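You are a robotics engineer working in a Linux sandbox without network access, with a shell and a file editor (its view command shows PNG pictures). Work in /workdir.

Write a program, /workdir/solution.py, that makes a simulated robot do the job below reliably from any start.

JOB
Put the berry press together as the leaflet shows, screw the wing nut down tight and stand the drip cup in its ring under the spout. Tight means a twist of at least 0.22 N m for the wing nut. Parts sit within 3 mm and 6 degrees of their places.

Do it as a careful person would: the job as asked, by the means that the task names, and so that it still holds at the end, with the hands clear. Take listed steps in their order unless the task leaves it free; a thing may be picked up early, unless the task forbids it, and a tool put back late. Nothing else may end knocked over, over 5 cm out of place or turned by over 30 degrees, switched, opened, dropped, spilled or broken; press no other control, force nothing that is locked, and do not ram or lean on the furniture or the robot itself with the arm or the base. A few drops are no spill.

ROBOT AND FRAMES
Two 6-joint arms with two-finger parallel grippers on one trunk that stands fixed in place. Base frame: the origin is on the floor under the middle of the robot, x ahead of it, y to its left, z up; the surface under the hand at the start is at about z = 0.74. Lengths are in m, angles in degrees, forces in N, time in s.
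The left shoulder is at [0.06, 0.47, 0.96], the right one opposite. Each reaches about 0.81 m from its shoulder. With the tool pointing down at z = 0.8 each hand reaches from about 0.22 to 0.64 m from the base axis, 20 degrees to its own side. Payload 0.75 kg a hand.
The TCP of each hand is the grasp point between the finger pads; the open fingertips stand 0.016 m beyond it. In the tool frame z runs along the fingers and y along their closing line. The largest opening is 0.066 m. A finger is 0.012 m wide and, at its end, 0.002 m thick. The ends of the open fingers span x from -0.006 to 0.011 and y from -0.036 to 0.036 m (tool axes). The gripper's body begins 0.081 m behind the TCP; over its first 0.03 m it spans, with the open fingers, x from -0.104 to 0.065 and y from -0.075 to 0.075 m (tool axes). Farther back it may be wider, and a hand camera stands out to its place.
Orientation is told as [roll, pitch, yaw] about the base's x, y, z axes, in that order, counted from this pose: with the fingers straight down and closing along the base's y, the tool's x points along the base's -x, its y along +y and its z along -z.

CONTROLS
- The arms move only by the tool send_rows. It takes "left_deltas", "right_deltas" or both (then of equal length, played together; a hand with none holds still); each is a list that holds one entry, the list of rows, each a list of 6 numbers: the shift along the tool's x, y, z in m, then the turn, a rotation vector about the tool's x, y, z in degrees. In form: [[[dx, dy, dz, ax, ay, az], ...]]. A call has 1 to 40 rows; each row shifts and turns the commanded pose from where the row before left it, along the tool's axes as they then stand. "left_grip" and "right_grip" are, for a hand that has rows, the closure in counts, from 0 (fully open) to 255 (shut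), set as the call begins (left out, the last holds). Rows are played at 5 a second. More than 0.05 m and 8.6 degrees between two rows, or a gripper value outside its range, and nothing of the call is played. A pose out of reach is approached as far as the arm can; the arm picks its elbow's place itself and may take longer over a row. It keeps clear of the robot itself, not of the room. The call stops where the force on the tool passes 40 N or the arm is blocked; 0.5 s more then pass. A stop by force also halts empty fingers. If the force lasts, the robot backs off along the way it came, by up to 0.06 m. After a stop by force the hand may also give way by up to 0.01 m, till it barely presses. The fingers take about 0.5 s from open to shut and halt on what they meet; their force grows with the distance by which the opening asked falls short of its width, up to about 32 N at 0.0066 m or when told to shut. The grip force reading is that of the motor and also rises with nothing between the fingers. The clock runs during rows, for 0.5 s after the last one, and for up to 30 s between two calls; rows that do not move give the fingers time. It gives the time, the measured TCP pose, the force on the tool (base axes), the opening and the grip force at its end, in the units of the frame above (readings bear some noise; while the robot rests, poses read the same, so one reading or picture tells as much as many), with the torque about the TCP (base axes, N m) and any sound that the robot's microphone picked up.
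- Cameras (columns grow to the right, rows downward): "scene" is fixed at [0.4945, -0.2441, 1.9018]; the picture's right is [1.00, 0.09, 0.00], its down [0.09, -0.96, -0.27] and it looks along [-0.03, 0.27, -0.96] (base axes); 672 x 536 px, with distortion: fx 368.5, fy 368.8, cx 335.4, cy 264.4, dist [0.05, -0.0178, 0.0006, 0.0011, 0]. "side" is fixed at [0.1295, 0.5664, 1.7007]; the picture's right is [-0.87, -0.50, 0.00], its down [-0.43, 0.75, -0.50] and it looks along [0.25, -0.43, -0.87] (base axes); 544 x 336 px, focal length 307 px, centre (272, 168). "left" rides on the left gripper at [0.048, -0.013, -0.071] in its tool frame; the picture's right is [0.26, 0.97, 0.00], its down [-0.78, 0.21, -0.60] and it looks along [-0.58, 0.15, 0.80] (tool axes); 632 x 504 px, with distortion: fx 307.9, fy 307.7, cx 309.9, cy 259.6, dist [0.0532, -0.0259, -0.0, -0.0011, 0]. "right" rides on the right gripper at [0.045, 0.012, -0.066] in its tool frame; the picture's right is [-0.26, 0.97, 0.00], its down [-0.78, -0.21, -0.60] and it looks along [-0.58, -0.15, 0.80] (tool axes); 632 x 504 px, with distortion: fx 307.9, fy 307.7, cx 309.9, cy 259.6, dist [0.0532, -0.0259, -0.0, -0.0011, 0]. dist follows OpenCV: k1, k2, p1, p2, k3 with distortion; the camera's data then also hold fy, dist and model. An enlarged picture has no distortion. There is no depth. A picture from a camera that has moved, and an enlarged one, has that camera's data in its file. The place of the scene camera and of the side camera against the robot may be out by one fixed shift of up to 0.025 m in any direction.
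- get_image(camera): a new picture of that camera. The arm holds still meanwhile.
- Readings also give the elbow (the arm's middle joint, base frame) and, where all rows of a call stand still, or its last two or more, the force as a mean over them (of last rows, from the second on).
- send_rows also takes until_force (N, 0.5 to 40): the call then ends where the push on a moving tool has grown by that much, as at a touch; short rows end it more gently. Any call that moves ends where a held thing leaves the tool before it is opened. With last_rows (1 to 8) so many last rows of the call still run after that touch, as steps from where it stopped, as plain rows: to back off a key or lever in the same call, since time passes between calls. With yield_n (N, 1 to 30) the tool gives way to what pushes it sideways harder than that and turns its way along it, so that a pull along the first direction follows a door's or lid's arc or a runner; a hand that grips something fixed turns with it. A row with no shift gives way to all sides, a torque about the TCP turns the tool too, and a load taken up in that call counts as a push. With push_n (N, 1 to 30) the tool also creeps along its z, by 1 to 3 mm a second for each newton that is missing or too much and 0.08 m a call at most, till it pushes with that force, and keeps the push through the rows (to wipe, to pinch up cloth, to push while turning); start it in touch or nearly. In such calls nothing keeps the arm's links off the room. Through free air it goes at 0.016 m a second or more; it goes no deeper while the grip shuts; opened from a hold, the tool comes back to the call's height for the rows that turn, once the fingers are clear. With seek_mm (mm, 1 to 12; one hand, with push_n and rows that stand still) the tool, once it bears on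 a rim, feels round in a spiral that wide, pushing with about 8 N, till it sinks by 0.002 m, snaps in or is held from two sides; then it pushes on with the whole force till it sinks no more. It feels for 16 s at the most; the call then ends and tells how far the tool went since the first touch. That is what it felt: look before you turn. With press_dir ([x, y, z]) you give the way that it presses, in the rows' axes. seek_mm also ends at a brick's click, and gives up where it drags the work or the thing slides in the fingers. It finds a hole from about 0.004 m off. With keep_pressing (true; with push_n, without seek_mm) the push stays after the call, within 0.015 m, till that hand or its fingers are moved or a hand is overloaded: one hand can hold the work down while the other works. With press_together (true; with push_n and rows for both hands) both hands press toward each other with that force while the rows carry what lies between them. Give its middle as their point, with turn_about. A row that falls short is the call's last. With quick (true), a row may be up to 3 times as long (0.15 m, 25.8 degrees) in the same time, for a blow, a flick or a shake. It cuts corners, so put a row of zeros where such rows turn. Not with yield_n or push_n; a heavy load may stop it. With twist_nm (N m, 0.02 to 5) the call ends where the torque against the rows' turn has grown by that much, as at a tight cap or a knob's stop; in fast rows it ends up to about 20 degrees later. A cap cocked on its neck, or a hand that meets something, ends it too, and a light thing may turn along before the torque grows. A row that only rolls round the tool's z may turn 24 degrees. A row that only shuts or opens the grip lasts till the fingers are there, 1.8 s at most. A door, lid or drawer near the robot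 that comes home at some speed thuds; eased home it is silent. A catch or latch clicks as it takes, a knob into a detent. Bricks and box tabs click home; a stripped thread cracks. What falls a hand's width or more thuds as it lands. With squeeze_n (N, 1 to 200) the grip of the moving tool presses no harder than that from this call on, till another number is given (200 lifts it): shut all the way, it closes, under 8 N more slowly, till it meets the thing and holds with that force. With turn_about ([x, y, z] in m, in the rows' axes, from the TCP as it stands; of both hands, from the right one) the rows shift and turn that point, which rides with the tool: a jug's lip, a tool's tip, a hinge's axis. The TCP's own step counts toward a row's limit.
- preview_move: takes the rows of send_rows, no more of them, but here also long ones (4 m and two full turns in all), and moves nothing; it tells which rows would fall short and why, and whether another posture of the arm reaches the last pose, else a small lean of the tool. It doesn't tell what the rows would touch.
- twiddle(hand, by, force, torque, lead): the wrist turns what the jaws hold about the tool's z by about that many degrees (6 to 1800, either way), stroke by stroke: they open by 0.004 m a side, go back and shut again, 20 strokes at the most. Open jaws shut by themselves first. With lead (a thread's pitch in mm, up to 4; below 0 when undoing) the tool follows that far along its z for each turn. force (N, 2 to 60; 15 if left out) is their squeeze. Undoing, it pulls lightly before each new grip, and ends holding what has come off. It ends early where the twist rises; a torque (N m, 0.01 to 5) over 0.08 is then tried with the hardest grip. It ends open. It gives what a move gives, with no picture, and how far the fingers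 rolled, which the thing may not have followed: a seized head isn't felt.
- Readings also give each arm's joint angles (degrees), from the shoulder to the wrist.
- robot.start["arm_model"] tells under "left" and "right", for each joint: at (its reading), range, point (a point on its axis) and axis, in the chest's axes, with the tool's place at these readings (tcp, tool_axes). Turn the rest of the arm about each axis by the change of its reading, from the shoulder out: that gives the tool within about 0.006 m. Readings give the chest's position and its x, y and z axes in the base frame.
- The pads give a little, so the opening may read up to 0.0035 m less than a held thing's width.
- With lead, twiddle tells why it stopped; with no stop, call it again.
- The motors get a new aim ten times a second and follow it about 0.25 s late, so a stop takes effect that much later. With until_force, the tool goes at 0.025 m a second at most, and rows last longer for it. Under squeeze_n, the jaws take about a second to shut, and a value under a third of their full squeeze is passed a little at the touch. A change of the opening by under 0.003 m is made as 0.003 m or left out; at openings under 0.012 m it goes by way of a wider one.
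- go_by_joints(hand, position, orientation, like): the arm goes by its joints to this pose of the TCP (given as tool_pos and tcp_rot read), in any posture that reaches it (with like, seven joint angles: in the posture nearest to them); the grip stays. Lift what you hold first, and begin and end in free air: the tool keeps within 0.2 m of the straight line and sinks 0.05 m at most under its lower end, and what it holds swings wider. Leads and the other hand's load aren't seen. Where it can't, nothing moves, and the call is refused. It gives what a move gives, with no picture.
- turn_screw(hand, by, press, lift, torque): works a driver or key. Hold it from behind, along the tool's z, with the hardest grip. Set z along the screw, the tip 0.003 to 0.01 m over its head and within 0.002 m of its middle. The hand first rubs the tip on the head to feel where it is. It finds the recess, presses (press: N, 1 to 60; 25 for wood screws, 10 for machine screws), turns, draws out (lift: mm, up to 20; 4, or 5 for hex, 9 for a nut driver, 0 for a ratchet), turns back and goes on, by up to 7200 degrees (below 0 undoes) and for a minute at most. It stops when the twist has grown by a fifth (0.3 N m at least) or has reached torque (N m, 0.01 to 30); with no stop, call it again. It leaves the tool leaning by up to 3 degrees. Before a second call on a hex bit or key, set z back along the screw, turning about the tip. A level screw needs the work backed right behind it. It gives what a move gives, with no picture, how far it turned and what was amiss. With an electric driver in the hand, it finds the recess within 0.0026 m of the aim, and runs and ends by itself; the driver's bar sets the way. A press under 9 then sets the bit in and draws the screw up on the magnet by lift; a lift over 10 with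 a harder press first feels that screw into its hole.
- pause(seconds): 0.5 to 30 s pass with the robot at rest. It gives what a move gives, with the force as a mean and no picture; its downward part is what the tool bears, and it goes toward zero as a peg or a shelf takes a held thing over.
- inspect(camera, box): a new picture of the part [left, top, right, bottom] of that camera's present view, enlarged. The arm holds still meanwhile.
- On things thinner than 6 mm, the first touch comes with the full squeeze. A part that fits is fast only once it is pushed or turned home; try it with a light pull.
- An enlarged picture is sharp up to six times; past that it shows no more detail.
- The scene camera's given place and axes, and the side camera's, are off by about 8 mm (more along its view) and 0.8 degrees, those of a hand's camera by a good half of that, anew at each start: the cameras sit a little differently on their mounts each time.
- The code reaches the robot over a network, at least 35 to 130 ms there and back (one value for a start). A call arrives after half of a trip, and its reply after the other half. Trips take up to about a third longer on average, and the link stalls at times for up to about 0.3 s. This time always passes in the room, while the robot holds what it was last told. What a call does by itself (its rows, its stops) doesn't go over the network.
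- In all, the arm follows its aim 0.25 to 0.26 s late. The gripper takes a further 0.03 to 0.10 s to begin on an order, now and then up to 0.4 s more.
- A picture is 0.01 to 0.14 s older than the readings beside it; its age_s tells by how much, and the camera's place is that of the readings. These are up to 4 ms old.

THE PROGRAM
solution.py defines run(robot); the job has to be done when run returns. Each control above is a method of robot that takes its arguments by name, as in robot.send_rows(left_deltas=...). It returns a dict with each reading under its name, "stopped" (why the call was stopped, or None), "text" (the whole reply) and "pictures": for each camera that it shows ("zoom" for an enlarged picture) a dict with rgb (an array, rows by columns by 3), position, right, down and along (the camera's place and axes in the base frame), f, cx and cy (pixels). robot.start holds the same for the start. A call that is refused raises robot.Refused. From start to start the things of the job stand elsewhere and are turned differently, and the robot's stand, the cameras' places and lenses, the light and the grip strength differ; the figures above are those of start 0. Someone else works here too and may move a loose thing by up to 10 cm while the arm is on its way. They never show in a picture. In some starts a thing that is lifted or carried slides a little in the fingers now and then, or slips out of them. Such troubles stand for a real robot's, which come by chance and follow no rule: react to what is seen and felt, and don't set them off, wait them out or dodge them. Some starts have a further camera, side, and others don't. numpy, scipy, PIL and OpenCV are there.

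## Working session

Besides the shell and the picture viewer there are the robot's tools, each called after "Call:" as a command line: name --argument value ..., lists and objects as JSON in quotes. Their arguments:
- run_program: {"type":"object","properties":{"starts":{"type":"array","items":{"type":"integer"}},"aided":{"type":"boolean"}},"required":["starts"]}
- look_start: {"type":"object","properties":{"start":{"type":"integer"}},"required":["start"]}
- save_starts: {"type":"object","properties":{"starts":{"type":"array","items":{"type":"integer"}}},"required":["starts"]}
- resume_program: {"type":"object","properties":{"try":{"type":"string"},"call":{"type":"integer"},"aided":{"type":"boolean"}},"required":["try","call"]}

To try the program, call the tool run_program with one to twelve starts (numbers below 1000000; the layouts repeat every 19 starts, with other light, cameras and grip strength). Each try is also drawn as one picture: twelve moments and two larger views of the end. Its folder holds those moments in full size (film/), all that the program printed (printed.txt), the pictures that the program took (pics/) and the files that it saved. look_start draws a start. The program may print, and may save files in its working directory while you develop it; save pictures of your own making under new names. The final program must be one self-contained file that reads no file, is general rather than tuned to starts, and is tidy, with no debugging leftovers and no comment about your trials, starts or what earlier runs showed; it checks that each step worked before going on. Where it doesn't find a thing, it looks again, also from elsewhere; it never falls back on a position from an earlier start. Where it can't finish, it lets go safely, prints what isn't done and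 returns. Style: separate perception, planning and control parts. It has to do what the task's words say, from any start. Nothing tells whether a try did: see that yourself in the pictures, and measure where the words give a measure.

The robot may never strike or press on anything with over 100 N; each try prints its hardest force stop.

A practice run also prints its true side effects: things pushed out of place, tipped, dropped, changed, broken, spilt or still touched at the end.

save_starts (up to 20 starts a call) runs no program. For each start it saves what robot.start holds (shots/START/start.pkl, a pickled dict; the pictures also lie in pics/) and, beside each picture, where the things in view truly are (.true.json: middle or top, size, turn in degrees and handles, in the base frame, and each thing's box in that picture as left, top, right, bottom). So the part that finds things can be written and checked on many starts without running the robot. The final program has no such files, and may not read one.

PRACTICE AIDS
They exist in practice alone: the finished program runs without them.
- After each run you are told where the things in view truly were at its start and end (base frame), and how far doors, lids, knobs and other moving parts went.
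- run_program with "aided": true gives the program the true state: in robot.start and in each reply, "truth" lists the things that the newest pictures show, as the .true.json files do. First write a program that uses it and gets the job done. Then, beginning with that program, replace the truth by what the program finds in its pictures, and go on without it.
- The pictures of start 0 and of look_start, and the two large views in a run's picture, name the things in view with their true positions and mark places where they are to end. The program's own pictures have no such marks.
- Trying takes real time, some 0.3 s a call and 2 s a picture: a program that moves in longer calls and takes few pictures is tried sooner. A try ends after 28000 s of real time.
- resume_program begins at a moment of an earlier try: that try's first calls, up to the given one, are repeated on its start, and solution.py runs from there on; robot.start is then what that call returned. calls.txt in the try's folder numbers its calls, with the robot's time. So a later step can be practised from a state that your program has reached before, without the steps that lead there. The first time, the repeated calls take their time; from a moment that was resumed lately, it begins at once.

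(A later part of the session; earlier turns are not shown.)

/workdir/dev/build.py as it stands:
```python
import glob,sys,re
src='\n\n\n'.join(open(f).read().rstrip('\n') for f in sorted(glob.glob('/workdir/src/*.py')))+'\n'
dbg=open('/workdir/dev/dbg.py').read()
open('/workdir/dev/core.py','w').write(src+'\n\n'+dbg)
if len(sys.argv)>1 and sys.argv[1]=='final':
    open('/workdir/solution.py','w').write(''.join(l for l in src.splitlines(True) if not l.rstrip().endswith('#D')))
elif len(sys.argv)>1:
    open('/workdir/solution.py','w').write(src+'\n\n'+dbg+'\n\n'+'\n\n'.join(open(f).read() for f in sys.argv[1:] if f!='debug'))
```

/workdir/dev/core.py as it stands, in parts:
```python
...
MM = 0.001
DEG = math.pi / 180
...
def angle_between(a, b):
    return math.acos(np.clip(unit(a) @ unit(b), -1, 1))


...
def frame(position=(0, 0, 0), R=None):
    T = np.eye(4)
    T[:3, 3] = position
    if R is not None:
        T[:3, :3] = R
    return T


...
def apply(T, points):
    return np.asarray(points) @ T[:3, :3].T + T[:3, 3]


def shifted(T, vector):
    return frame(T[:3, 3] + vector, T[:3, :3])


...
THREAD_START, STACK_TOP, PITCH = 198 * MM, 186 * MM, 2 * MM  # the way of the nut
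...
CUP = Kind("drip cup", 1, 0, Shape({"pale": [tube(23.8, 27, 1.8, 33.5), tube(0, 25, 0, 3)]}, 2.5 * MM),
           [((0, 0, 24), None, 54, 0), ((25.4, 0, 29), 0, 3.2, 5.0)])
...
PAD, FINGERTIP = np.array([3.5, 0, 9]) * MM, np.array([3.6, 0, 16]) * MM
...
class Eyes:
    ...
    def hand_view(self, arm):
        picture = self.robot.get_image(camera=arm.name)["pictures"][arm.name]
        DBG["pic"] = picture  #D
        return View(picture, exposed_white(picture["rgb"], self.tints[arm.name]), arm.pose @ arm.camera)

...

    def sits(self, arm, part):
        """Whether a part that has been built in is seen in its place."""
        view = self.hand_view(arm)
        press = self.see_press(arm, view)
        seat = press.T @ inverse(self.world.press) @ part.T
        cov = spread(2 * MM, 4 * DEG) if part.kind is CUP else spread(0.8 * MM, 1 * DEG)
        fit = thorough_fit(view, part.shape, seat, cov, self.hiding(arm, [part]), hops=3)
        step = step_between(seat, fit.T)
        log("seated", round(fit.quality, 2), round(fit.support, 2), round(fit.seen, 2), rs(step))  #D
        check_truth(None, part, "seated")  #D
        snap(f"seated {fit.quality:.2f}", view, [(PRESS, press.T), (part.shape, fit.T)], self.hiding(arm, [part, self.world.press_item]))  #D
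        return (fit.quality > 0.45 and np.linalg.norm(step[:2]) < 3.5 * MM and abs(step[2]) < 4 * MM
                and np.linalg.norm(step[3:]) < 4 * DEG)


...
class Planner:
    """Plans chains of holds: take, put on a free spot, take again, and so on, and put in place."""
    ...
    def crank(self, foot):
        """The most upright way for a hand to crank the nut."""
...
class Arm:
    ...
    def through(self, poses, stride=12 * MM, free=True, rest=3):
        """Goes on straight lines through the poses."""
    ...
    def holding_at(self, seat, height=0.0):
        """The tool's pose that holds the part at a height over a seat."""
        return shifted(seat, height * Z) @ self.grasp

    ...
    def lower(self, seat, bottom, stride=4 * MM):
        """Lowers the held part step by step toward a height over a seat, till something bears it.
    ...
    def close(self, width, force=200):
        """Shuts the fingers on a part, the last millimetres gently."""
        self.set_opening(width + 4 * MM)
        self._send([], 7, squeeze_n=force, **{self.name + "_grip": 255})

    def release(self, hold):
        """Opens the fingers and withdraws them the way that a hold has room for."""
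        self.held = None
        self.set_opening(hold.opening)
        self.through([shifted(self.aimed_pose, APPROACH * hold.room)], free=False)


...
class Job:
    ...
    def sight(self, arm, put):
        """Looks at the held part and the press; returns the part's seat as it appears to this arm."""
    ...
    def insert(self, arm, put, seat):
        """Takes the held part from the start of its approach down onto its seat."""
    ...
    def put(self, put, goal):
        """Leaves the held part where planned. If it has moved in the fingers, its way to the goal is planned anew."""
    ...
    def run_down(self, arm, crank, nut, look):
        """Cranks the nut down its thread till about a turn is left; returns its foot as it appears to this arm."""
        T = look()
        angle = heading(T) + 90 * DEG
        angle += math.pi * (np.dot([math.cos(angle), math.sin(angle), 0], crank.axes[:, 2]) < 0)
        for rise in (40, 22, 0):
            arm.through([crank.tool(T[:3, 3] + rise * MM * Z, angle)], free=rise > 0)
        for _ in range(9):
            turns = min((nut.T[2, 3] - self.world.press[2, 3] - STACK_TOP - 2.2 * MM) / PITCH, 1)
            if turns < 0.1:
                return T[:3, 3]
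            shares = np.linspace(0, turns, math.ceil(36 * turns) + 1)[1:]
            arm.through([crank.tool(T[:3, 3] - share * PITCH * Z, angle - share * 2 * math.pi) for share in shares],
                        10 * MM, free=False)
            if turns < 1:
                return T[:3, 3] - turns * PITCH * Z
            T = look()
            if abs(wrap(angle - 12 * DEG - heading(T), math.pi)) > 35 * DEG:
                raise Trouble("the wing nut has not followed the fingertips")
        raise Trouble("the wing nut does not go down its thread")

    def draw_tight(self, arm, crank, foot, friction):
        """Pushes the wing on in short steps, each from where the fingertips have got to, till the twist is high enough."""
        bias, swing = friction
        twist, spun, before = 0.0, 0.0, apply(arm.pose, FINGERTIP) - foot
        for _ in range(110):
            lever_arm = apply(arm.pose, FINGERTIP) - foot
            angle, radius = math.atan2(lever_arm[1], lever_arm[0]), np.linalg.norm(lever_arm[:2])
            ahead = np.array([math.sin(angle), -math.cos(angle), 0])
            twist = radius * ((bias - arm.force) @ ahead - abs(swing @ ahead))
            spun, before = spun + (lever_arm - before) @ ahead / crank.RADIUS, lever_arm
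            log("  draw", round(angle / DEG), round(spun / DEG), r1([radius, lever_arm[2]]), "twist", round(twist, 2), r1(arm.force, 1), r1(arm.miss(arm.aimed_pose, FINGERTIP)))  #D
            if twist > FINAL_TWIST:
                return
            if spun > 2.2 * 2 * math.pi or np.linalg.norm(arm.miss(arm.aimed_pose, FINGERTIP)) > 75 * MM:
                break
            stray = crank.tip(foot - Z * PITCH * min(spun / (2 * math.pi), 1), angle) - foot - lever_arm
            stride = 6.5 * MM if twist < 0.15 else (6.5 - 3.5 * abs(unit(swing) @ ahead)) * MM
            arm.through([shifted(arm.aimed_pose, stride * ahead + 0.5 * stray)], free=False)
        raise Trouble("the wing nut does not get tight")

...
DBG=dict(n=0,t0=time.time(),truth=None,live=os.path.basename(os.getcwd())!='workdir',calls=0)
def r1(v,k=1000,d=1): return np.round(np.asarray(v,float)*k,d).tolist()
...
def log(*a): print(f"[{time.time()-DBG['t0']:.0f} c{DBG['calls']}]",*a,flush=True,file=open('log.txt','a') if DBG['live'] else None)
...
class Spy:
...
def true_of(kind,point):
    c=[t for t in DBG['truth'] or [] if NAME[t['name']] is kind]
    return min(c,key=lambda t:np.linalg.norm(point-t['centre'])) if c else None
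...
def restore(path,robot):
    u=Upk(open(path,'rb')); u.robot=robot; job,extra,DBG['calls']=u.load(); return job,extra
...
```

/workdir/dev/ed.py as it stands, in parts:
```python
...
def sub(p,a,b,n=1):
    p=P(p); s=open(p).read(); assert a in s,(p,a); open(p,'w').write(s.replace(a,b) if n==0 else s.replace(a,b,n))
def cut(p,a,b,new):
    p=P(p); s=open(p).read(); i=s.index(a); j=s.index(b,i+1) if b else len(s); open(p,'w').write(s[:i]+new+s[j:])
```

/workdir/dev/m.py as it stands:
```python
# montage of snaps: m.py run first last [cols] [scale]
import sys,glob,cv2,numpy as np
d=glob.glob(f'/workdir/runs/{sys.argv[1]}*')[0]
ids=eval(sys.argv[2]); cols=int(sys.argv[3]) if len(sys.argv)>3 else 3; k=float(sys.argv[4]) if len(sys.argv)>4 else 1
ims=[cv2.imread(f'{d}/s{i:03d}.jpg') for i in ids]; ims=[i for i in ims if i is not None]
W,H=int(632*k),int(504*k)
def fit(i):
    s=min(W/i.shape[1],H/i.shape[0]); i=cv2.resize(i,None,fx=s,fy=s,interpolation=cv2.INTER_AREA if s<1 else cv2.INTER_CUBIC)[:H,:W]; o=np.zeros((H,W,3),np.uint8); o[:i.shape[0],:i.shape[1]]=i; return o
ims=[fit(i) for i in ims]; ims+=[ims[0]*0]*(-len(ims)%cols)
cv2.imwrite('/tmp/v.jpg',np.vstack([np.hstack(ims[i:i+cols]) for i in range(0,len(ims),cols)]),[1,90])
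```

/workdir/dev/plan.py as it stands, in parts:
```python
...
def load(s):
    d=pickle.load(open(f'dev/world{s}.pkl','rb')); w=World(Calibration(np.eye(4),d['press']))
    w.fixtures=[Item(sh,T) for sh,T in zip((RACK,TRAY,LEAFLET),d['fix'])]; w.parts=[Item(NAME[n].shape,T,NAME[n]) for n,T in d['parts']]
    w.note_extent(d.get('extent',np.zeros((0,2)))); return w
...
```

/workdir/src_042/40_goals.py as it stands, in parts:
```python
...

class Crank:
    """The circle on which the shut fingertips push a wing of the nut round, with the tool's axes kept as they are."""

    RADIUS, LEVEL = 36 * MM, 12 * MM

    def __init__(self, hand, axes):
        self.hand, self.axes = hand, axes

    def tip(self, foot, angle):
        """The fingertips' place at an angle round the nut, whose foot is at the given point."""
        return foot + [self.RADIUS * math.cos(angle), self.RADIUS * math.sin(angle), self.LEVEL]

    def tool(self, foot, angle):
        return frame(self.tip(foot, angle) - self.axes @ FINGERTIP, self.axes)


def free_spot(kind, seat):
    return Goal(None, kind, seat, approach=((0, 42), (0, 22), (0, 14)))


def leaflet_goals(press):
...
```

```bash
cd /workdir; sed -n 288,300p src/42_planner.py; ls runs/043_start46/ck* runs/043_start51/ck*; grep -n "nut\b" runs/043_start46/log.txt | tail -40 | cut -c1-220
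```

```text
        First holds that are turned like the tool's pose near are preferred. If points are given
        in away, the part first goes to a free spot far from them.
        """
        items = self.obstacles(parts if len(parts) == 1 else ())
        takes, puts = self.takes(parts, hands), self.puts([goal], items)
        takes.prefer(near)
        best, cost = (None, NEVER) if len(away) else cheapest_chain([takes.as_takes(), puts.as_puts()])
        if cost < 4 or None in (cheapest_chain([takes.as_takes()])[0], cheapest_chain([puts.as_puts()])[0]):
            return best
        spots = self.free_spots(goal.kind, items, any(part.T[2, 2] < 0.9 for part in parts), away)
        spots = self.puts(spots, items) if spots else None
        for relays in (1, 2) if spots else ():
runs/043_start46/ck0043_ready.pkl
runs/043_start46/ck0063_sieve_disc.pkl
runs/043_start46/ck0111_stave_3.pkl
runs/043_start46/ck0152_stave_2.pkl
runs/043_start46/ck0185_stave_6.pkl
runs/043_start46/ck0219_stave_8.pkl
runs/043_start46/ck0255_None.pkl
runs/043_start46/ck0286_stave_1.pkl
runs/043_start46/ck0322_stave_4.pkl
runs/043_start46/ck0353_stave_7.pkl
runs/043_start46/ck0384_stave_5.pkl
runs/043_start46/ck0498_stave_5.pkl
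runs/043_start46/ck0623_None.pkl
runs/043_start46/ck0668_stave_5.pkl
runs/043_start46/ck0708_hoop.pkl
runs/043_start46/ck0745_press_plate.pkl
runs/043_start46/ck0788_lower_spacer_block.pkl
runs/043_start46/ck0824_upper_spacer_block.pkl
runs/043_start46/ck0860_thrust_washer.pkl
runs/043_start46/ck0893_wing_nut.pkl
runs/043_start46/ck0905_nut_on.pkl
runs/043_start46/ck1052_drip_cup.pkl
runs/043_start51/ck0042_ready.pkl
runs/043_start51/ck0065_sieve_disc.pkl
runs/043_start51/ck0112_stave_2.pkl
runs/043_start51/ck0151_stave_8.pkl
runs/043_start51/ck0183_stave_6.pkl
runs/043_start51/ck0216_stave_3.pkl
runs/043_start51/ck0255_stave_5.pkl
runs/043_start51/ck0289_stave_1.pkl
runs/043_start51/ck0321_stave_7.pkl
runs/043_start51/ck0362_None.pkl
runs/043_start51/ck0389_stave_4.pkl
runs/043_start51/ck0424_hoop.pkl
runs/043_start51/ck0460_press_plate.pkl
runs/043_start51/ck0505_lower_spacer_block.pkl
runs/043_start51/ck0543_upper_spacer_block.pkl
runs/043_start51/ck0577_thrust_washer.pkl
runs/043_start51/ck0611_wing_nut.pkl
runs/043_start51/ck0623_nut_on.pkl
runs/043_start51/ck0731_drip_cup.pkl
569:[988 c874] ##### wing nut
571:[992 c877] see wing nut 0.77 0.91 [-0.5, 0.0, -1.1]mm [0.8, 0.4, 1.3]deg
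573:[994 c880] see wing nut 0.69 0.92 [-0.3, -0.0, 0.4]mm [-0.5, -0.5, -1.0]deg
593:[1038 c917] nut 0.85 0.73 [0.3, 0.8, 199.3]mm [-0.2, 0.4, 134.8]deg 44.9 [0.16, 0.09, 0.11] None
595:[1050 c922] nut 0.84 0.47 [0.6, 1.2, 198.3]mm [0.1, 0.1, 63.2]deg -26.7 [0.09, 0.07, 0.04] None
597:[1059 c924] nut 0.85 0.46 [0.5, 1.4, 197.2]mm [0.1, 0.1, 63.0]deg -27.0 [0.09, 0.07, 0.04] None
599:[1071 c926] nut 0.77 0.45 [0.2, 1.4, 196.2]mm [0.0, 0.1, 61.9]deg -28.0 [0.09, 0.07, 0.04] None
601:[1083 c928] nut 0.84 0.48 [0.4, 1.2, 195.3]mm [-0.0, 0.1, 58.2]deg -31.7 [0.1, 0.07, 0.04] None
603:[1093 c930] nut 0.79 0.48 [0.4, 1.1, 194.3]mm [0.1, 0.2, 61.4]deg -28.5 [0.09, 0.07, 0.04] None
605:[1105 c932] nut 0.83 0.47 [0.4, 1.0, 193.1]mm [0.1, 0.1, 60.7]deg -29.2 [0.09, 0.07, 0.04] None
607:[1116 c934] nut 0.81 0.47 [0.5, 1.2, 192.2]mm [0.1, 0.1, 60.6]deg -29.3 [0.09, 0.07, 0.04] None
609:[1127 c936] nut 0.75 0.53 [0.3, 1.2, 191.1]mm [0.1, 0.1, 49.5]deg -40.5 [0.08, 0.07, 0.04] None
611:[1139 c938] nut 0.82 0.47 [0.3, 1.2, 190.3]mm [0.1, 0.1, 63.4]deg -26.6 [0.1, 0.07, 0.04] None
612:[1142 c940] TROUBLE tightening the wing nut does not go down its thread
617:[1164 c968] nut 0.85 0.56 [-0.2, -0.1, 189.4]mm [0.2, -0.2, 62.6]deg -27.3 [0.19, 0.12, 0.13] None
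659:[1240 c1014] nut 0.83 0.37 [-0.1, -0.0, 186.9]mm [-0.7, 0.1, 105.8]deg 16.0 [0.24, 0.14, 0.22] None
```

```bash
cd /workdir; grep -n "" runs/043_start46/log.txt | sed -n '/TROUBLE tightening/,$p' | cut -c1-200 | head -150
```

```text
612:[1142 c940] TROUBLE tightening the wing nut does not go down its thread
613:[1154 c959] follow 0.81 [-0.1, 0.0, 0.0]mm [0.0, -0.0, -0.0]deg
614:[1156 c959] survey [] 16
615:[1162 c967] friction [[13.3, -11.8, 0.8], [-8.5, 9.6, -1.5], [-11.0, 12.1, -2.6], [13.3, -13.1, 1.1], [12.5, -12.6, 1.4]]
616:[1163 c968] press 0.94 0.01 [0.9, 0.7, 0.6]mm [0.3, 0.0, 0.1]deg [1.46, 0.99, 1.06]
617:[1164 c968] nut 0.85 0.56 [-0.2, -0.1, 189.4]mm [0.2, -0.2, 62.6]deg -27.3 [0.19, 0.12, 0.13] None
618:[1171 c972]   draw 28 0 [40.5, 13.3] twist -0.09 [-9.7, 8.5, -0.5] [2.9, 4.5, 1.3]
619:[1173 c973]   draw 20 9 [39.3, 12.1] twist -0.05 [-8.9, 9.8, -1.1] [3.0, 5.6, 0.7]
620:[1175 c974]   draw 9 20 [38.9, 12.1] twist -0.03 [-9.2, 10.1, -0.9] [3.8, 5.3, 0.9]
621:[1177 c975]   draw 2 28 [40.0, 12.6] twist -0.17 [-5.4, 6.8, 0.3] [5.7, 7.0, 1.4]
622:[1179 c976]   draw -3 34 [41.5, 13.7] twist -0.04 [-6.5, 9.7, 0.7] [9.0, 10.0, 2.9]
623:[1181 c977]   draw -7 38 [42.8, 13.7] twist 0.01 [-7.2, 10.8, -0.1] [13.1, 13.5, 3.9]
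624:[1182 c978]   draw -11 43 [42.7, 14.5] twist 0.07 [-6.1, 11.7, 1.0] [16.8, 16.6, 5.6]
625:[1184 c979]   draw -14 46 [43.1, 14.4] twist -0.16 [1.2, 4.4, 3.7] [21.2, 20.3, 7.0]
626:[1186 c980]   draw -30 66 [40.9, 15.5] twist 0.05 [-1.4, 7.5, 2.8] [19.6, 15.2, 9.3]
627:[1188 c981]   draw -30 66 [40.8, 15.6] twist -0.1 [10.4, -3.7, 9.0] [25.0, 19.7, 11.4]
628:[1190 c982]   draw -35 71 [40.0, 15.2] twist 0.01 [10.0, -2.7, 10.2] [27.9, 21.8, 12.9]
629:[1192 c983]   draw -44 81 [39.7, 14.8] twist 0.16 [14.4, -7.0, 9.9] [28.8, 21.1, 14.3]
630:[1194 c984]   draw -99 133 [58.0, 9.2] twist -0.42 [6.3, -8.5, 3.2] [-3.2, -5.1, 10.4]
631:[1196 c985]   draw -109 149 [50.9, 8.9] twist -0.23 [8.2, -12.4, 2.9] [-5.9, -7.8, 9.1]
632:[1199 c986]   draw -119 162 [43.1, 8.4] twist -0.23 [7.5, -11.4, 2.7] [-6.0, -6.8, 7.5]
633:[1201 c987]   draw -126 171 [36.5, 8.2] twist -0.13 [9.3, -11.6, 1.3] [-3.0, -4.7, 5.9]
634:[1202 c988]   draw -138 183 [34.4, 6.7] twist -0.11 [9.5, -11.8, 0.2] [-1.9, -2.2, 2.9]
635:[1204 c989]   draw -151 195 [35.2, 4.6] twist -0.14 [8.9, -10.6, -1.3] [-2.1, -0.7, -1.3]
636:[1205 c990]   draw -161 205 [37.3, 7.8] twist -0.14 [7.8, -10.8, -0.4] [-3.1, -1.4, -1.3]
637:[1205 c991]   draw -172 216 [36.2, 9.2] twist -0.08 [9.2, -11.2, -1.7] [-2.1, -0.5, -1.4]
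638:[1206 c992]   draw -180 225 [37.6, 10.8] twist -0.09 [8.1, -10.4, -1.5] [-3.1, -1.8, -0.6]
639:[1208 c993]   draw 171 234 [38.4, 11.6] twist -0.06 [7.0, -10.5, -2.6] [-4.3, -2.5, 0.2]
640:[1210 c994]   draw 163 242 [38.2, 11.6] twist -0.0 [6.6, -10.9, -2.0] [-5.0, -3.4, 0.7]
641:[1212 c995]   draw 153 254 [37.7, 11.4] twist -0.02 [7.8, -9.5, -0.7] [-4.8, -3.0, 0.9]
642:[1213 c996]   draw 143 264 [37.3, 11.4] twist 0.01 [8.3, -9.6, -2.1] [-4.8, -3.2, 1.3]
643:[1215 c997]   draw 133 274 [37.4, 11.6] twist 0.07 [6.3, -9.0, -1.4] [-5.1, -3.3, 2.0]
644:[1217 c998]   draw 125 282 [36.5, 12.8] twist 0.06 [-8.4, 5.9, -1.1] [-5.6, -4.5, 3.7]
645:[1218 c999]   draw 114 293 [36.4, 11.5] twist 0.04 [-8.5, 5.1, 0.6] [-5.2, -4.8, 3.6]
646:[1220 c1000]   draw 104 303 [37.9, 10.1] twist -0.03 [-8.0, 7.1, -0.4] [-5.6, -3.7, 2.8]
647:[1222 c1001]   draw 92 316 [39.9, 8.7] twist -0.06 [-8.2, 6.2, -0.2] [-3.9, -1.3, 1.2]
648:[1223 c1002]   draw 81 328 [39.8, 10.2] twist -0.06 [-9.0, 6.3, 0.0] [-3.0, -0.1, 2.0]
649:[1225 c1003]   draw 70 340 [39.0, 10.2] twist -0.06 [-9.2, 7.7, -0.6] [-2.4, 0.3, 2.0]
650:[1227 c1004]   draw 61 350 [38.6, 8.6] twist -0.01 [-10.7, 8.5, -1.1] [-2.3, 0.8, 0.4]
651:[1228 c1005]   draw 51 360 [43.8, 8.4] twist -0.23 [-6.6, 6.4, 2.1] [1.3, 5.6, -0.5]
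652:[1229 c1006]   draw 44 369 [45.6, 8.3] twist 0.12 [-11.5, 12.7, -0.6] [4.0, 10.2, -1.4]
653:[1231 c1007]   draw 36 378 [47.5, 9.2] twist 0.23 [-12.7, 14.6, -0.6] [8.3, 14.8, -1.3]
654:[1232 c1008]   draw 34 382 [47.3, 9.1] twist 0.28 [-12.7, 16.0, -1.5] [12.2, 18.8, -1.8]
655:[1233 c1009]   draw 32 384 [47.4, 9.2] twist 0.34 [-12.8, 17.4, -0.2] [16.2, 23.2, -2.2]
656:[1235 c1010]   draw 30 387 [47.2, 9.3] twist 0.13 [-8.5, 14.8, 1.3] [20.1, 27.2, -2.5]
657:[1236 c1011]   draw 26 392 [47.1, 9.1] twist 0.61 [-16.2, 22.2, 0.6] [23.1, 33.0, -3.1]
658:[1240 c1014] press 0.0 0.0 [0.0, 0.0, 0.0]mm [0.0, 0.0, 0.0]deg [2.93, 2.95, 1.83]
659:[1240 c1014] nut 0.83 0.37 [-0.1, -0.0, 186.9]mm [-0.7, 0.1, 105.8]deg 16.0 [0.24, 0.14, 0.22] None
660:[1252 c1033] follow 0.8 [-0.1, -0.0, 0.0]mm [0.0, -0.0, -0.0]deg
661:[1254 c1033] survey [] 16
662:[1254 c1033] ##### drip cup
663:[1255 c1033] ===== at[63,-43]:r 0.3 w54z24 t-11 o66 > drip :r 0.4 w54z24 t-10 o66
664:[1259 c1036] see drip cup 0.98 0.86 [-2.8, -3.3, 2.2]mm [-0.9, -0.7, 0.2]deg
665:[1259 c1036] chain at[63,-43]:r 0.3 w54z24 t-12 o66 > drip :r 0.4 w54z24 t-10 o66
666:[1261 c1039] see drip cup 0.83 0.87 [-0.9, -0.1, 0.9]mm [0.3, 0.5, 0.2]deg
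667:[1263 c1042] at part [0.4, 0.9, 0.8]
668:[1264 c1044] closed [51.9, 54.0]
669:[1272 c1049] held 0.75 0.78 [-0.2, -0.2, 0.2]mm [0.2, -0.2, -0.1]deg [0.11, 0.08, 0.08]
670:[1272 c1049] press 0.63 0.22 [-0.0, -0.4, -0.4]mm [-0.1, 0.2, -0.1]deg [0.23, 0.09, 0.27]
671:[1272 c1049] slip [0.1, -1.0, -0.1]mm [0.1, -0.2, 0.0]deg
672:[1276 c1052] held 0.7 0.73 [-0.0, -0.3, 0.1]mm [0.2, -0.1, -0.1]deg [0.1, 0.09, 0.09]
673:[1276 c1052] press 0.61 0.2 [-0.8, -1.6, 0.1]mm [-0.2, 0.2, -0.1]deg [0.2, 0.07, 0.17]
674:[1279 c1055] try 0 [-0.5, 0.6, 7.4]mm [0.1, 0.4, 0.2]deg
675:[1280 c1056]    lower [3.0, 0.2] 1.4
676:[1281 c1057]    lower [0.0, 0.2] -0.7
677:[1282 c1058]    lower [-3.0, 2.0] 2.5
678:[1282 c1058] in 0 [-0.8, -0.4, -1.0]mm [0.0, 0.3, 0.1]deg
679:[1284 c1059]    lower [-3.0, 1.9] -0.2
680:[1284 c1059] down [-0.8, -0.4, -1.1]mm [0.0, 0.3, 0.1]deg
681:[1288 c1063] press 0.65 0.26 [-0.3, -1.7, -1.2]mm [-0.7, -0.0, -0.1]deg [0.15, 0.09, 0.19]
682:[1288 c1063] seated 0.95 0.94 0.73 [-0.5, -0.8, -0.4]mm [0.6, 0.1, -0.0]deg
683:[1291 c1066] cpu 132.614029457 MB 328.875
```

```bash
cd /workdir; export OMP_NUM_THREADS=1; cat dev/plan.py | head -40; cat > /tmp/ck.py <<'E'
import sys; sys.path.insert(0,'/workdir/dev')
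from plan import *
for s in range(19):
    w=load(s); w=w[0] if isinstance(w,tuple) else w
    p=Planner(w,KIN); foot=apply(w.press,THREAD_START*Z); c=p.crank(foot)
    print(s,r1(foot,1,3),c.hand,round(angle_between(c.axes[:,2],-Z)/DEG),round(c.axes[2,0],2), round(np.linalg.norm((foot-KIN[c.hand].shoulder)[:2]),3))
E
python3 dev/build.py; python3 /tmp/ck.py
```

```text
import sys,time; sys.path.insert(0,'dev')
from det import *
st=pickle.load(open('shots/0/start.pkl','rb')); KIN={h:Kinematics(st['arm_model'][h],st['chest position']) for h in HANDS}
def load(s):
    d=pickle.load(open(f'dev/world{s}.pkl','rb')); w=World(Calibration(np.eye(4),d['press']))
    w.fixtures=[Item(sh,T) for sh,T in zip((RACK,TRAY,LEAFLET),d['fix'])]; w.parts=[Item(NAME[n].shape,T,NAME[n]) for n,T in d['parts']]
    w.note_extent(d.get('extent',np.zeros((0,2)))); return w
if __name__=='__main__':
  lim=float(sys.argv[2]) if len(sys.argv)>2 else 4
  for s in eval(sys.argv[1]):
    w=load(s); P=Planner(w,KIN); out=[]; t=time.time(); n=0
    for step in leaflet_goals(w.press):
        for goal in P.hardest_first(step):
            for k in range(4):
                parts=[q for q in w.parts if q.kind is goal.kind and not q.placed]; t0=time.time()
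                c=P.plan(goal,parts) if parts else None
                if c is None: out.append(f'  **{goal.name} NONE {[np.round(q.middle,2).tolist() for q in parts]} {time.time()-t0:.0f}s'); break
                n+=1
                if max(h.cost for h in c)>lim or len(c)>4 or time.time()-t0>8: out.append('  '+describe(c)+f' {time.time()-t0:.0f}s')
                part=c[0].site; part.T=c[1].pose
                if c[1].site is goal: part.placed=True; goal.part=part; break
    print(s,f'{time.time()-t:.0f}s moves',n,*('\n'+o for o in out),flush=True)
0 [0.437, 0.02, 0.938] left 30 -0.5 0.587
1 [0.438, 0.019, 0.938] left 30 -0.5 0.588
2 [0.438, 0.119, 0.938] left 15 -0.26 0.516
3 [0.388, 0.07, 0.939] left 15 -0.26 0.517
4 [0.438, 0.12, 0.938] left 15 -0.26 0.515
5 [0.439, 0.22, 0.937] left 0 0.0 0.454
6 [0.437, 0.118, 0.939] left 15 -0.26 0.516
7 [0.389, -0.03, 0.937] right 20 -0.34 0.549
8 [0.539, 0.019, 0.938] left 45 -0.71 0.657
9 [0.437, -0.08, 0.937] right 20 -0.34 0.542
10 [0.439, 0.119, 0.939] left 15 -0.26 0.516
11 [0.436, -0.13, 0.938] right 10 -0.17 0.507
12 [0.44, 0.119, 0.938] left 15 -0.26 0.517
13 [0.437, 0.119, 0.938] left 15 -0.26 0.515
14 [0.437, 0.12, 0.938] left 15 -0.26 0.515
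15 [0.438, -0.08, 0.939] right 20 -0.34 0.543
16 [0.439, 0.22, 0.938] left 0 0.0 0.454
17 [0.439, -0.081, 0.94] right 20 -0.34 0.543
18 [0.44, 0.021, 0.939] left 30 -0.5 0.588
```

```bash
cd /workdir; sed -n '/##### drip cup/,$p' runs/043_start51/log.txt | cut -c1-200; for d in runs/03[0247]_start* runs/043_start*; do echo $d $(sed -n '/##### drip cup/,$p' $d/log.txt | grep -E "seated 0| down " | tail -2 | cut -d' ' -f3- | tr '\n' ' '); done
```

```text
[964 c711] ##### drip cup
[964 c711] ===== at[38,-25]:r 0.3 w54z24 t-7 o66 > drip :r 0.3 w54z24 t-10 o66
[969 c715] see drip cup 0.95 0.87 [-4.5, 1.0, 3.2]mm [-0.2, 5.1, -0.1]deg
[970 c715] chain at[38,-25]:r 0.4 w54z24 t-12 o66 > drip :r 0.3 w54z24 t-10 o66
[972 c718] see drip cup 0.79 0.87 [1.2, 1.0, 1.4]mm [0.5, -1.4, 0.1]deg
[974 c721] at part [-0.0, -0.4, -0.7]
[976 c723] closed [51.8, 54.0]
[984 c728] held 0.72 0.74 [-0.2, 0.1, 0.3]mm [-0.4, -0.5, 0.1]deg [0.1, 0.09, 0.08]
[984 c728] press 0.7 0.25 [-0.0, 1.8, -0.3]mm [-0.4, 0.5, -0.1]deg [0.16, 0.09, 0.22]
[984 c728] slip [0.1, -1.7, -1.8]mm [0.1, 0.5, 0.0]deg
[988 c731] held 0.69 0.71 [-0.1, -0.1, 0.0]mm [-0.1, -0.2, -0.0]deg [0.1, 0.08, 0.09]
[988 c731] press 0.6 0.21 [-0.0, 0.9, -0.3]mm [-0.6, 0.7, -0.2]deg [0.2, 0.08, 0.15]
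[990 c734] try 0 [0.8, 1.3, 3.1]mm [0.1, -0.2, -0.2]deg
[991 c735]    lower [3.0, -0.0] -0.1
[993 c736]    lower [-0.0, 1.8] 1.5
[995 c737]    lower [-3.0, 3.8] 2.8
[995 c737] in 0 [0.6, 0.8, 0.8]mm [0.0, -0.1, -0.3]deg
[997 c738]    lower [-3.0, 3.7] 0.8
[997 c738] down [0.5, 0.7, 0.7]mm [0.0, -0.1, -0.3]deg
[1002 c742] press 0.71 0.25 [-0.3, 1.6, -0.1]mm [-0.2, 0.4, -0.1]deg [0.15, 0.08, 0.24]
[1002 c742] seated 0.85 0.83 0.87 [-1.6, -2.7, 1.5]mm [-2.8, 1.7, 0.0]deg
[1006 c745] cpu 116.930110885 MB 335.36328125
runs/030_start24 down [3.6, 0.1, 1.3]mm [0.2, -0.6, -0.1]deg seated 0.9 0.87 0.85 [1.7, 0.9, 2.3]mm [-0.4, -0.2, 0.0]deg
runs/030_start38 down [-0.3, -3.2, 0.3]mm [-0.5, 0.2, 0.0]deg seated 0.94 0.93 0.75 [-1.6, -0.8, 1.3]mm [-0.0, 0.0, -0.0]deg
runs/030_start39
runs/030_start40
runs/030_start41 down [-1.0, -2.9, 1.2]mm [-0.7, -0.2, -0.2]deg seated 0.9 0.89 0.78 [0.4, -0.8, 1.2]mm [-0.1, -0.1, -0.0]deg
runs/032_start25 down [-0.7, 2.3, 1.7]mm [0.5, 0.2, 0.1]deg seated 0.92 0.91 0.82 [-0.1, 1.4, 1.6]mm [-0.6, 0.1, -0.0]deg
runs/032_start26 seated 0.95 0.9 0.88 [3.1, 2.1, 0.3]mm [1.4, -1.4, 0.0]deg seated 0.85 0.85 0.75 [0.6, 1.5, 0.1]mm [-0.1, 0.8, 0.0]deg
runs/032_start27 down [0.1, -1.9, 0.1]mm [-0.4, -0.2, -0.1]deg seated 0.9 0.89 0.76 [-1.9, 0.2, 1.7]mm [0.5, 0.2, 0.0]deg
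runs/032_start29 down [0.2, 0.2, 1.5]mm [0.2, -0.3, 0.3]deg seated 0.93 0.9 0.91 [-0.9, -0.9, 2.4]mm [0.9, -0.2, 0.0]deg
runs/032_start47
runs/034_start30 down [-1.2, -3.3, 0.2]mm [-0.7, 0.1, 0.2]deg seated 0.94 0.91 0.81 [1.8, 0.4, -0.7]mm [0.7, -1.0, -0.0]deg
runs/034_start31
runs/034_start32 down [-0.5, -0.6, -1.6]mm [-0.2, 0.1, 0.1]deg seated 0.94 0.92 0.74 [0.0, -1.3, 0.2]mm [-0.1, 0.3, -0.0]deg
runs/034_start34 down [-0.4, -0.2, -1.4]mm [-0.2, -0.1, -0.7]deg seated 0.92 0.91 0.87 [-0.2, -0.2, -0.2]mm [0.6, 0.2, -0.0]deg
runs/034_start36 down [0.8, 1.4, 0.8]mm [0.2, -0.3, 0.2]deg
runs/037_start31 down [0.1, -0.3, 0.4]mm [0.1, 0.1, 0.1]deg seated 0.95 0.93 0.92 [-0.1, 0.3, 0.4]mm [1.1, 0.5, 0.0]deg
runs/037_start42 down [-0.6, 0.8, 0.5]mm [0.1, 0.0, -0.1]deg seated 0.95 0.95 0.92 [-0.9, 1.2, 0.5]mm [0.7, 0.2, -0.0]deg
runs/037_start43 down [0.3, -0.1, -0.9]mm [0.2, 0.0, -0.5]deg seated 0.93 0.92 0.87 [0.5, -0.4, -0.5]mm [-0.1, 0.4, -0.0]deg
runs/037_start44 down [-0.7, 0.6, -0.1]mm [0.1, 0.1, -0.1]deg seated 0.86 0.85 0.92 [-1.2, -0.1, 0.1]mm [-0.4, -0.3, -0.0]deg
runs/037_start45 down [-0.2, -2.7, -0.9]mm [-0.1, -0.0, -0.0]deg seated 0.99 0.94 0.87 [1.6, 2.3, -1.2]mm [1.9, -1.3, 0.0]deg
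runs/043_start46 down [-0.8, -0.4, -1.1]mm [0.0, 0.3, 0.1]deg seated 0.95 0.94 0.73 [-0.5, -0.8, -0.4]mm [0.6, 0.1, -0.0]deg
runs/043_start48 down [0.8, 2.6, 0.7]mm [0.2, -0.0, -0.3]deg seated 0.91 0.91 0.93 [0.4, 0.7, 0.5]mm [-0.2, 0.6, 0.0]deg
runs/043_start49 down [-1.1, 0.9, -1.4]mm [0.1, 0.2, 0.1]deg seated 0.95 0.92 0.75 [-0.6, -1.8, -0.0]mm [-0.1, 0.4, -0.0]deg
runs/043_start50 down [0.7, 1.8, 0.6]mm [0.2, -0.2, 0.2]deg seated 0.96 0.96 0.91 [0.0, 1.6, 1.0]mm [-1.3, 0.0, 0.0]deg
runs/043_start51 down [0.5, 0.7, 0.7]mm [0.0, -0.1, -0.3]deg seated 0.85 0.83 0.87 [-1.6, -2.7, 1.5]mm [-2.8, 1.7, 0.0]deg
```

```bash
cd /workdir; for d in runs/030_start38 runs/030_start41 runs/034_start30 runs/037_start45 runs/043_start48 runs/032_start25 runs/030_start24; do echo $d; sed -n '/##### drip cup/,$p' $d/log.txt | grep -E "chain|try|in |lower|down|press|seated" | cut -d' ' -f3- | tail -12; done
```

```text
runs/030_start38
chain at[39,-51]:r 0.1 w54z24 t-7 o66 > drip :r 0.1 w54z24 t-5 o66
press 0.66 0.22 [1.1, -0.2, -1.2]mm [-0.1, 0.2, 0.1]deg [0.17, 0.08, 0.22]
press 0.61 0.2 [0.4, -1.7, -0.6]mm [-0.4, 0.4, 0.0]deg [0.19, 0.06, 0.19]
try 0 [0.6, -1.6, 7.7]mm [-0.1, 0.1, 0.0]deg
   lower [3.0, 1.8] 1.9
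   lower [0.0, 2.6] 1.6
   lower [-3.0, 3.4] 4.6
in 0 [-0.3, -3.2, 0.4]mm [-0.4, 0.2, 0.0]deg
   lower [-3.0, 3.3] -0.4
down [-0.3, -3.2, 0.3]mm [-0.5, 0.2, 0.0]deg
press 0.69 0.25 [1.0, -1.7, -1.8]mm [-0.6, 0.1, -0.1]deg [0.16, 0.1, 0.22]
seated 0.94 0.93 0.75 [-1.6, -0.8, 1.3]mm [-0.0, 0.0, -0.0]deg
runs/030_start41
chain at[49,-48]:r 0.1 w54z24 t-7 o66 > drip :r 0.1 w54z24 t-5 o66
press 0.7 0.22 [1.2, -0.0, -2.0]mm [-0.3, -0.1, -0.3]deg [0.15, 0.08, 0.24]
press 0.64 0.2 [0.7, -1.5, -1.3]mm [-0.5, 0.0, -0.3]deg [0.19, 0.06, 0.21]
try 0 [-0.2, -1.8, 7.4]mm [-0.2, -0.2, 0.0]deg
   lower [3.0, 3.6] 0.5
   lower [0.0, 4.0] 0.9
   lower [-3.0, 4.5] 1.0
in 0 [-0.9, -3.2, 1.6]mm [-0.7, -0.2, -0.1]deg
   lower [-3.0, 4.1] 0.0
down [-1.0, -2.9, 1.2]mm [-0.7, -0.2, -0.2]deg
press 0.7 0.26 [1.2, -1.6, -2.1]mm [-0.8, -0.2, -0.3]deg [0.13, 0.1, 0.21]
seated 0.9 0.89 0.78 [0.4, -0.8, 1.2]mm [-0.1, -0.1, -0.0]deg
runs/034_start30
chain at[51,-55]:r 0.3 w54z24 t-7 o66 > drip :r 0.5 w54z24 t-5 o66
press 0.6 0.21 [-0.3, 0.6, -1.8]mm [0.0, 0.0, 0.2]deg [0.23, 0.09, 0.31]
press 0.62 0.19 [-0.9, -0.3, -1.3]mm [0.1, 0.1, 0.1]deg [0.2, 0.07, 0.2]
try 0 [-2.2, -1.6, 5.5]mm [0.0, 0.2, -0.1]deg
   lower [3.0, 2.0] 0.5
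   lower [-0.0, 3.1] 0.2
   lower [-3.0, 4.5] 5.2
in 0 [-1.2, -4.2, 1.5]mm [-0.9, 0.2, 0.3]deg
   lower [-3.0, 3.2] -4.4
down [-1.2, -3.3, 0.2]mm [-0.7, 0.1, 0.2]deg
press 0.64 0.25 [-0.0, -0.8, -2.3]mm [-0.4, -0.1, 0.0]deg [0.16, 0.1, 0.24]
seated 0.94 0.91 0.81 [1.8, 0.4, -0.7]mm [0.7, -1.0, -0.0]deg
runs/037_start45
chain at[59,-45]:r 0.3 w54z24 t-6 o66 > drip :r 0.5 w54z24 t-5 o66
press 0.6 0.22 [2.0, -0.2, -0.6]mm [-0.4, -0.1, -0.2]deg [0.22, 0.08, 0.25]
press 0.59 0.19 [1.3, -1.4, 0.4]mm [-0.1, -0.1, -0.2]deg [0.2, 0.07, 0.22]
try 0 [0.9, -1.2, 7.8]mm [-0.4, -0.0, -0.0]deg
   lower [3.0, -0.7] -1.2
   lower [0.0, 0.7] 0.3
   lower [-3.0, 2.1] 1.7
in 0 [-0.0, -2.6, -0.9]mm [0.0, -0.0, -0.0]deg
   lower [-3.0, 2.1] 0.1
down [-0.2, -2.7, -0.9]mm [-0.1, -0.0, -0.0]deg
press 0.63 0.25 [2.0, -1.2, -1.0]mm [-0.6, -0.2, -0.4]deg [0.17, 0.1, 0.23]
seated 0.99 0.94 0.87 [1.6, 2.3, -1.2]mm [1.9, -1.3, 0.0]deg
runs/043_start48
chain at[45,-42]:r 0.4 w54z24 t20 o66 > drip :r 0.4 w54z24 t20 o66
press 0.77 0.09 [0.9, -0.4, -1.1]mm [-0.3, -0.2, -0.2]deg [0.12, 0.06, 0.25]
press 0.83 0.07 [0.1, -0.4, -1.7]mm [-0.3, -0.3, -0.0]deg [0.1, 0.05, 0.18]
try 0 [0.5, 0.3, 5.7]mm [-0.4, 0.0, 0.1]deg
   lower [3.0, 2.4] 0.2
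   lower [0.0, 2.6] 0.8
   lower [-3.0, 3.9] 2.4
in 0 [0.9, 2.6, 0.9]mm [0.2, -0.0, -0.3]deg
   lower [-3.0, 3.7] 1.1
down [0.8, 2.6, 0.7]mm [0.2, -0.0, -0.3]deg
press 0.81 0.1 [0.6, -0.1, -0.7]mm [0.1, -0.1, -0.1]deg [0.13, 0.07, 0.3]
seated 0.91 0.91 0.93 [0.4, 0.7, 0.5]mm [-0.2, 0.6, 0.0]deg
runs/032_start25
   lower [0.0, 2.4] 9.4
   lower [-3.0, 5.3] 11.0
press 0.78 0.1 [-0.6, 0.6, 0.1]mm [-0.1, 0.2, 0.0]deg [0.12, 0.06, 0.24]
try 6 [-1.8, -0.9, 3.7]mm [-0.2, 0.2, 0.2]deg
   lower [3.0, -0.3] -0.9
   lower [-0.0, 1.8] 4.0
   lower [-3.0, 4.7] 5.6
in 6 [-0.6, 2.1, 1.7]mm [0.4, 0.2, 0.1]deg
   lower [-3.0, 4.7] -0.6
down [-0.7, 2.3, 1.7]mm [0.5, 0.2, 0.1]deg
press 0.69 0.14 [-0.7, 0.7, 0.9]mm [-0.1, -0.1, 0.1]deg [0.16, 0.08, 0.32]
seated 0.92 0.91 0.82 [-0.1, 1.4, 1.6]mm [-0.6, 0.1, -0.0]deg
runs/030_start24
press 0.83 0.09 [-3.6, 0.3, -2.4]mm [-0.5, 0.1, -0.2]deg [0.13, 0.07, 0.33]
press 0.83 0.09 [-3.3, 0.3, -2.1]mm [-0.5, 0.1, -0.1]deg [0.14, 0.07, 0.35]
press 0.83 0.08 [-2.9, 0.8, -1.4]mm [-0.4, 0.3, -0.3]deg [0.1, 0.07, 0.23]
try 0 [0.0, 0.3, 7.4]mm [0.2, 0.1, 0.1]deg
   lower [3.0, -1.5] -0.5
   lower [0.0, 1.4] 2.3
   lower [-3.0, 4.4] 2.9
in 0 [3.5, 0.2, 1.4]mm [0.2, -0.6, -0.1]deg
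   lower [-3.0, 4.3] 0.6
down [3.6, 0.1, 1.3]mm [0.2, -0.6, -0.1]deg
press 0.81 0.12 [-3.0, 0.0, -1.6]mm [-0.1, 0.1, -0.1]deg [0.13, 0.08, 0.27]
seated 0.9 0.87 0.85 [1.7, 0.9, 2.3]mm [-0.4, -0.2, 0.0]deg
```

```bash
cd /workdir; cat dev/sn.py; python3 dev/sn.py 043_start51 727 745 3 1.0
```

```text
# sn.py run from to [cols] [scale]: montage of the snaps between two calls (numbers read from log order)
import sys,glob,os,subprocess
d=glob.glob(f'/workdir/runs/{sys.argv[1]}*')[0]; a,b=int(sys.argv[2]),int(sys.argv[3])
ks=sorted((os.path.getmtime(f),int(os.path.basename(f)[1:5])) for f in glob.glob(d+'/k0*.pkl'))
t0=min(t for t,c in ks if c>=a)-0.2; t1=min([t for t,c in ks if c>b]+[1e18])-0.2
ids=[int(os.path.basename(f)[1:4]) for f in sorted(glob.glob(d+'/s*.jpg')) if t0<=os.path.getmtime(f)<t1]
print(ids); subprocess.run(['python3','/workdir/dev/m.py',sys.argv[1],str(ids)]+sys.argv[4:])
[97, 98, 99]
```

View /tmp/v.jpg

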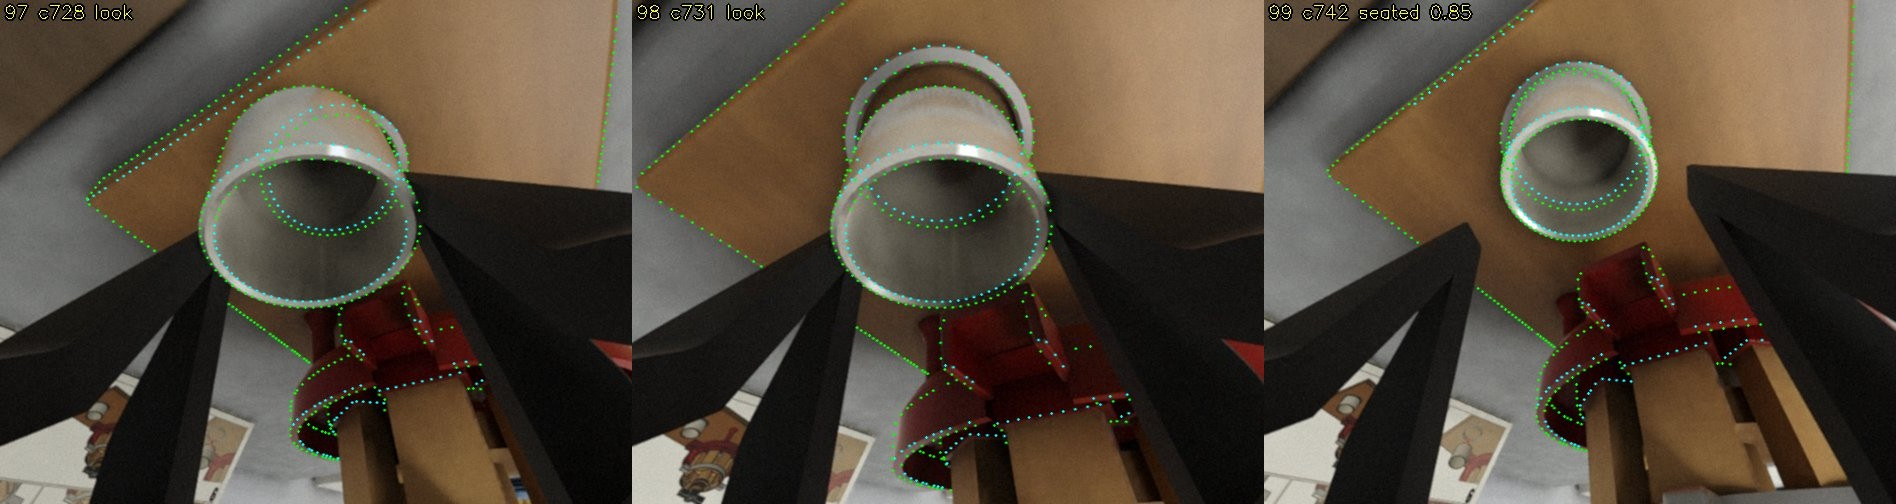

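```bash
cd /workdir; export OMP_NUM_THREADS=1; cat dev/ed.py; cat > /tmp/e.py <<'E'
import sys; sys.path.insert(0,'dev')
from ed import *
cut('40','class Crank:','def free_spot','''class Crank:
    """The circle on which the shut fingertips push a wing of the nut round, with the tool's axes kept as they are.

    Slanted fingers meet the wing behind their tips; contact is that point, in the tool's frame.
    """

    def __init__(self, hand, axes):
        slant = axes[:, 2] * [1, 1, 0]
        self.hand, self.axes, self.radius = hand, axes, (36 - 4 * np.linalg.norm(slant)) * MM
        self.contact = FINGERTIP - (11 * slant + 4.8 * np.linalg.norm(slant) * Z) @ axes * MM

    def point(self, foot, angle):
        """The place of the contact at an angle round the nut, whose foot is at the given point."""
        return foot + [self.radius * math.cos(angle), self.radius * math.sin(angle), 12 * MM]

    def tool(self, foot, angle):
        return frame(self.point(foot, angle) - self.axes @ self.contact, self.axes)


''')
sub('60','''        for _ in range(9):
            turns''','''        for _ in range(14):
            turns''')
sub('60','twist, spun, before = 0.0, 0.0, apply(arm.pose, FINGERTIP) - foot','twist, spun, before = 0.0, 0.0, apply(arm.pose, crank.contact) - foot')
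sub('60','lever_arm = apply(arm.pose, FINGERTIP) - foot','lever_arm = apply(arm.pose, crank.contact) - foot')
sub('60','crank.RADIUS','crank.radius')
sub('60','crank.tip(foot','crank.point(foot')
sub('38','''    def sits(self, arm, part):
        """Whether a part that has been built in is seen in its place."""
''','''    def see_seated(self, arm, part):
        """The step from its place to a part that has been built in; None if it cannot be made out there."""
''')
sub('38','''        return (fit.quality > 0.45 and np.linalg.norm(step[:2]) < 3.5 * MM and abs(step[2]) < 4 * MM
                and np.linalg.norm(step[3:]) < 4 * DEG)''','''        return step if fit.quality > 0.45 else None

    def sits(self, arm, part):
        """Whether a part that has been built in is seen in its place."""
        step = self.see_seated(arm, part)
        return (step is not None and np.linalg.norm(step[:2]) < 3.5 * MM and abs(step[2]) < 4 * MM
                and np.linalg.norm(step[3:]) < 4 * DEG)''')
E
python3 /tmp/e.py; grep -n "class Crank" -A22 src/40_goals.py
cat > dev/e_cup.py <<'E'
import traceback
def run(robot):
    DBG['keep']=False
    job,ex=restore('/workdir/runs/043_start51/ck0731_drip_cup.pkl',Spy(robot)); put,seat=ex['put'],ex['seat']
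    arm=job.arms[put.hand]; cup=arm.held
    try:
        for dx,dy in ((0,0),(0,0),(3,0),(-3,0),(0,3),(0,-3),(5,0),(-5,0),(0,5),(0,-5),(1.5,1.5),(-1.5,-1.5)):
            spot=shifted(seat,np.array([dx,dy,0])*MM); log('=== offset',dx,dy)
            for h in (11,8,6): arm.through([arm.holding_at(spot,h*MM)])
            base=lambda: r1((arm.held_pose-seat)[:3,3])
            log('over',base())
            arm.lower(spot,-3*MM); height=arm.lower(spot,-3*MM); log('down',base())
            arm.through([arm.holding_at(spot,height-1*MM)],free=False); log('eased',base())
            job.eyes.hand_view(arm); log('T held',true_of(CUP,seat[:3,3]))
            tool=arm.aimed_pose; cup.T=put.pose; cup.placed=True
            arm.release(put); job.eyes.see_seated(arm,cup); log('T free',true_of(CUP,seat[:3,3]))
            arm.through([shifted(tool,6*MM*put.room)]); arm.through([tool],free=False); arm.close(put.width,12); arm.held=cup; cup.placed=False
            arm.through([shifted(tool,13*MM*Z)],free=False)
            arm.through([arm.holding_at(seat,12*MM)])
            seat=job.sight(arm,put)
    except Exception: log(traceback.format_exc()); print('EXC')
E
python3 dev/build.py dev/e_cup.py; grep -n "^731\|^ *731" runs/043_start51/calls.txt | cut -c1-200
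```

```text
import glob
def P(p): return p if '/' in p else glob.glob(f'/workdir/src/{p}*')[0]
def sub(p,a,b,n=1):
    p=P(p); s=open(p).read(); assert a in s,(p,a); open(p,'w').write(s.replace(a,b) if n==0 else s.replace(a,b,n))
def cut(p,a,b,new):
    p=P(p); s=open(p).read(); i=s.index(a); j=s.index(b,i+1) if b else len(s); open(p,'w').write(s[:i]+new+s[j:])
23:class Crank:
24-    """The circle on which the shut fingertips push a wing of the nut round, with the tool's axes kept as they are.
25-
26-    Slanted fingers meet the wing behind their tips; contact is that point, in the tool's frame.
27-    """
28-
29-    def __init__(self, hand, axes):
30-        slant = axes[:, 2] * [1, 1, 0]
31-        self.hand, self.axes, self.radius = hand, axes, (36 - 4 * np.linalg.norm(slant)) * MM
32-        self.contact = FINGERTIP - (11 * slant + 4.8 * np.linalg.norm(slant) * Z) @ axes * MM
33-
34-    def point(self, foot, angle):
35-        """The place of the contact at an angle round the nut, whose foot is at the given point."""
36-        return foot + [self.radius * math.cos(angle), self.radius * math.sin(angle), 12 * MM]
37-
38-    def tool(self, foot, angle):
39-        return frame(self.point(foot, angle) - self.axes @ self.contact, self.axes)
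40-
41-
42-def free_spot(kind, seat):
43-    return Goal(None, kind, seat, approach=((0, 42), (0, 22), (0, 14)))
44-
45-
731:731 1459.6 s get_image
```

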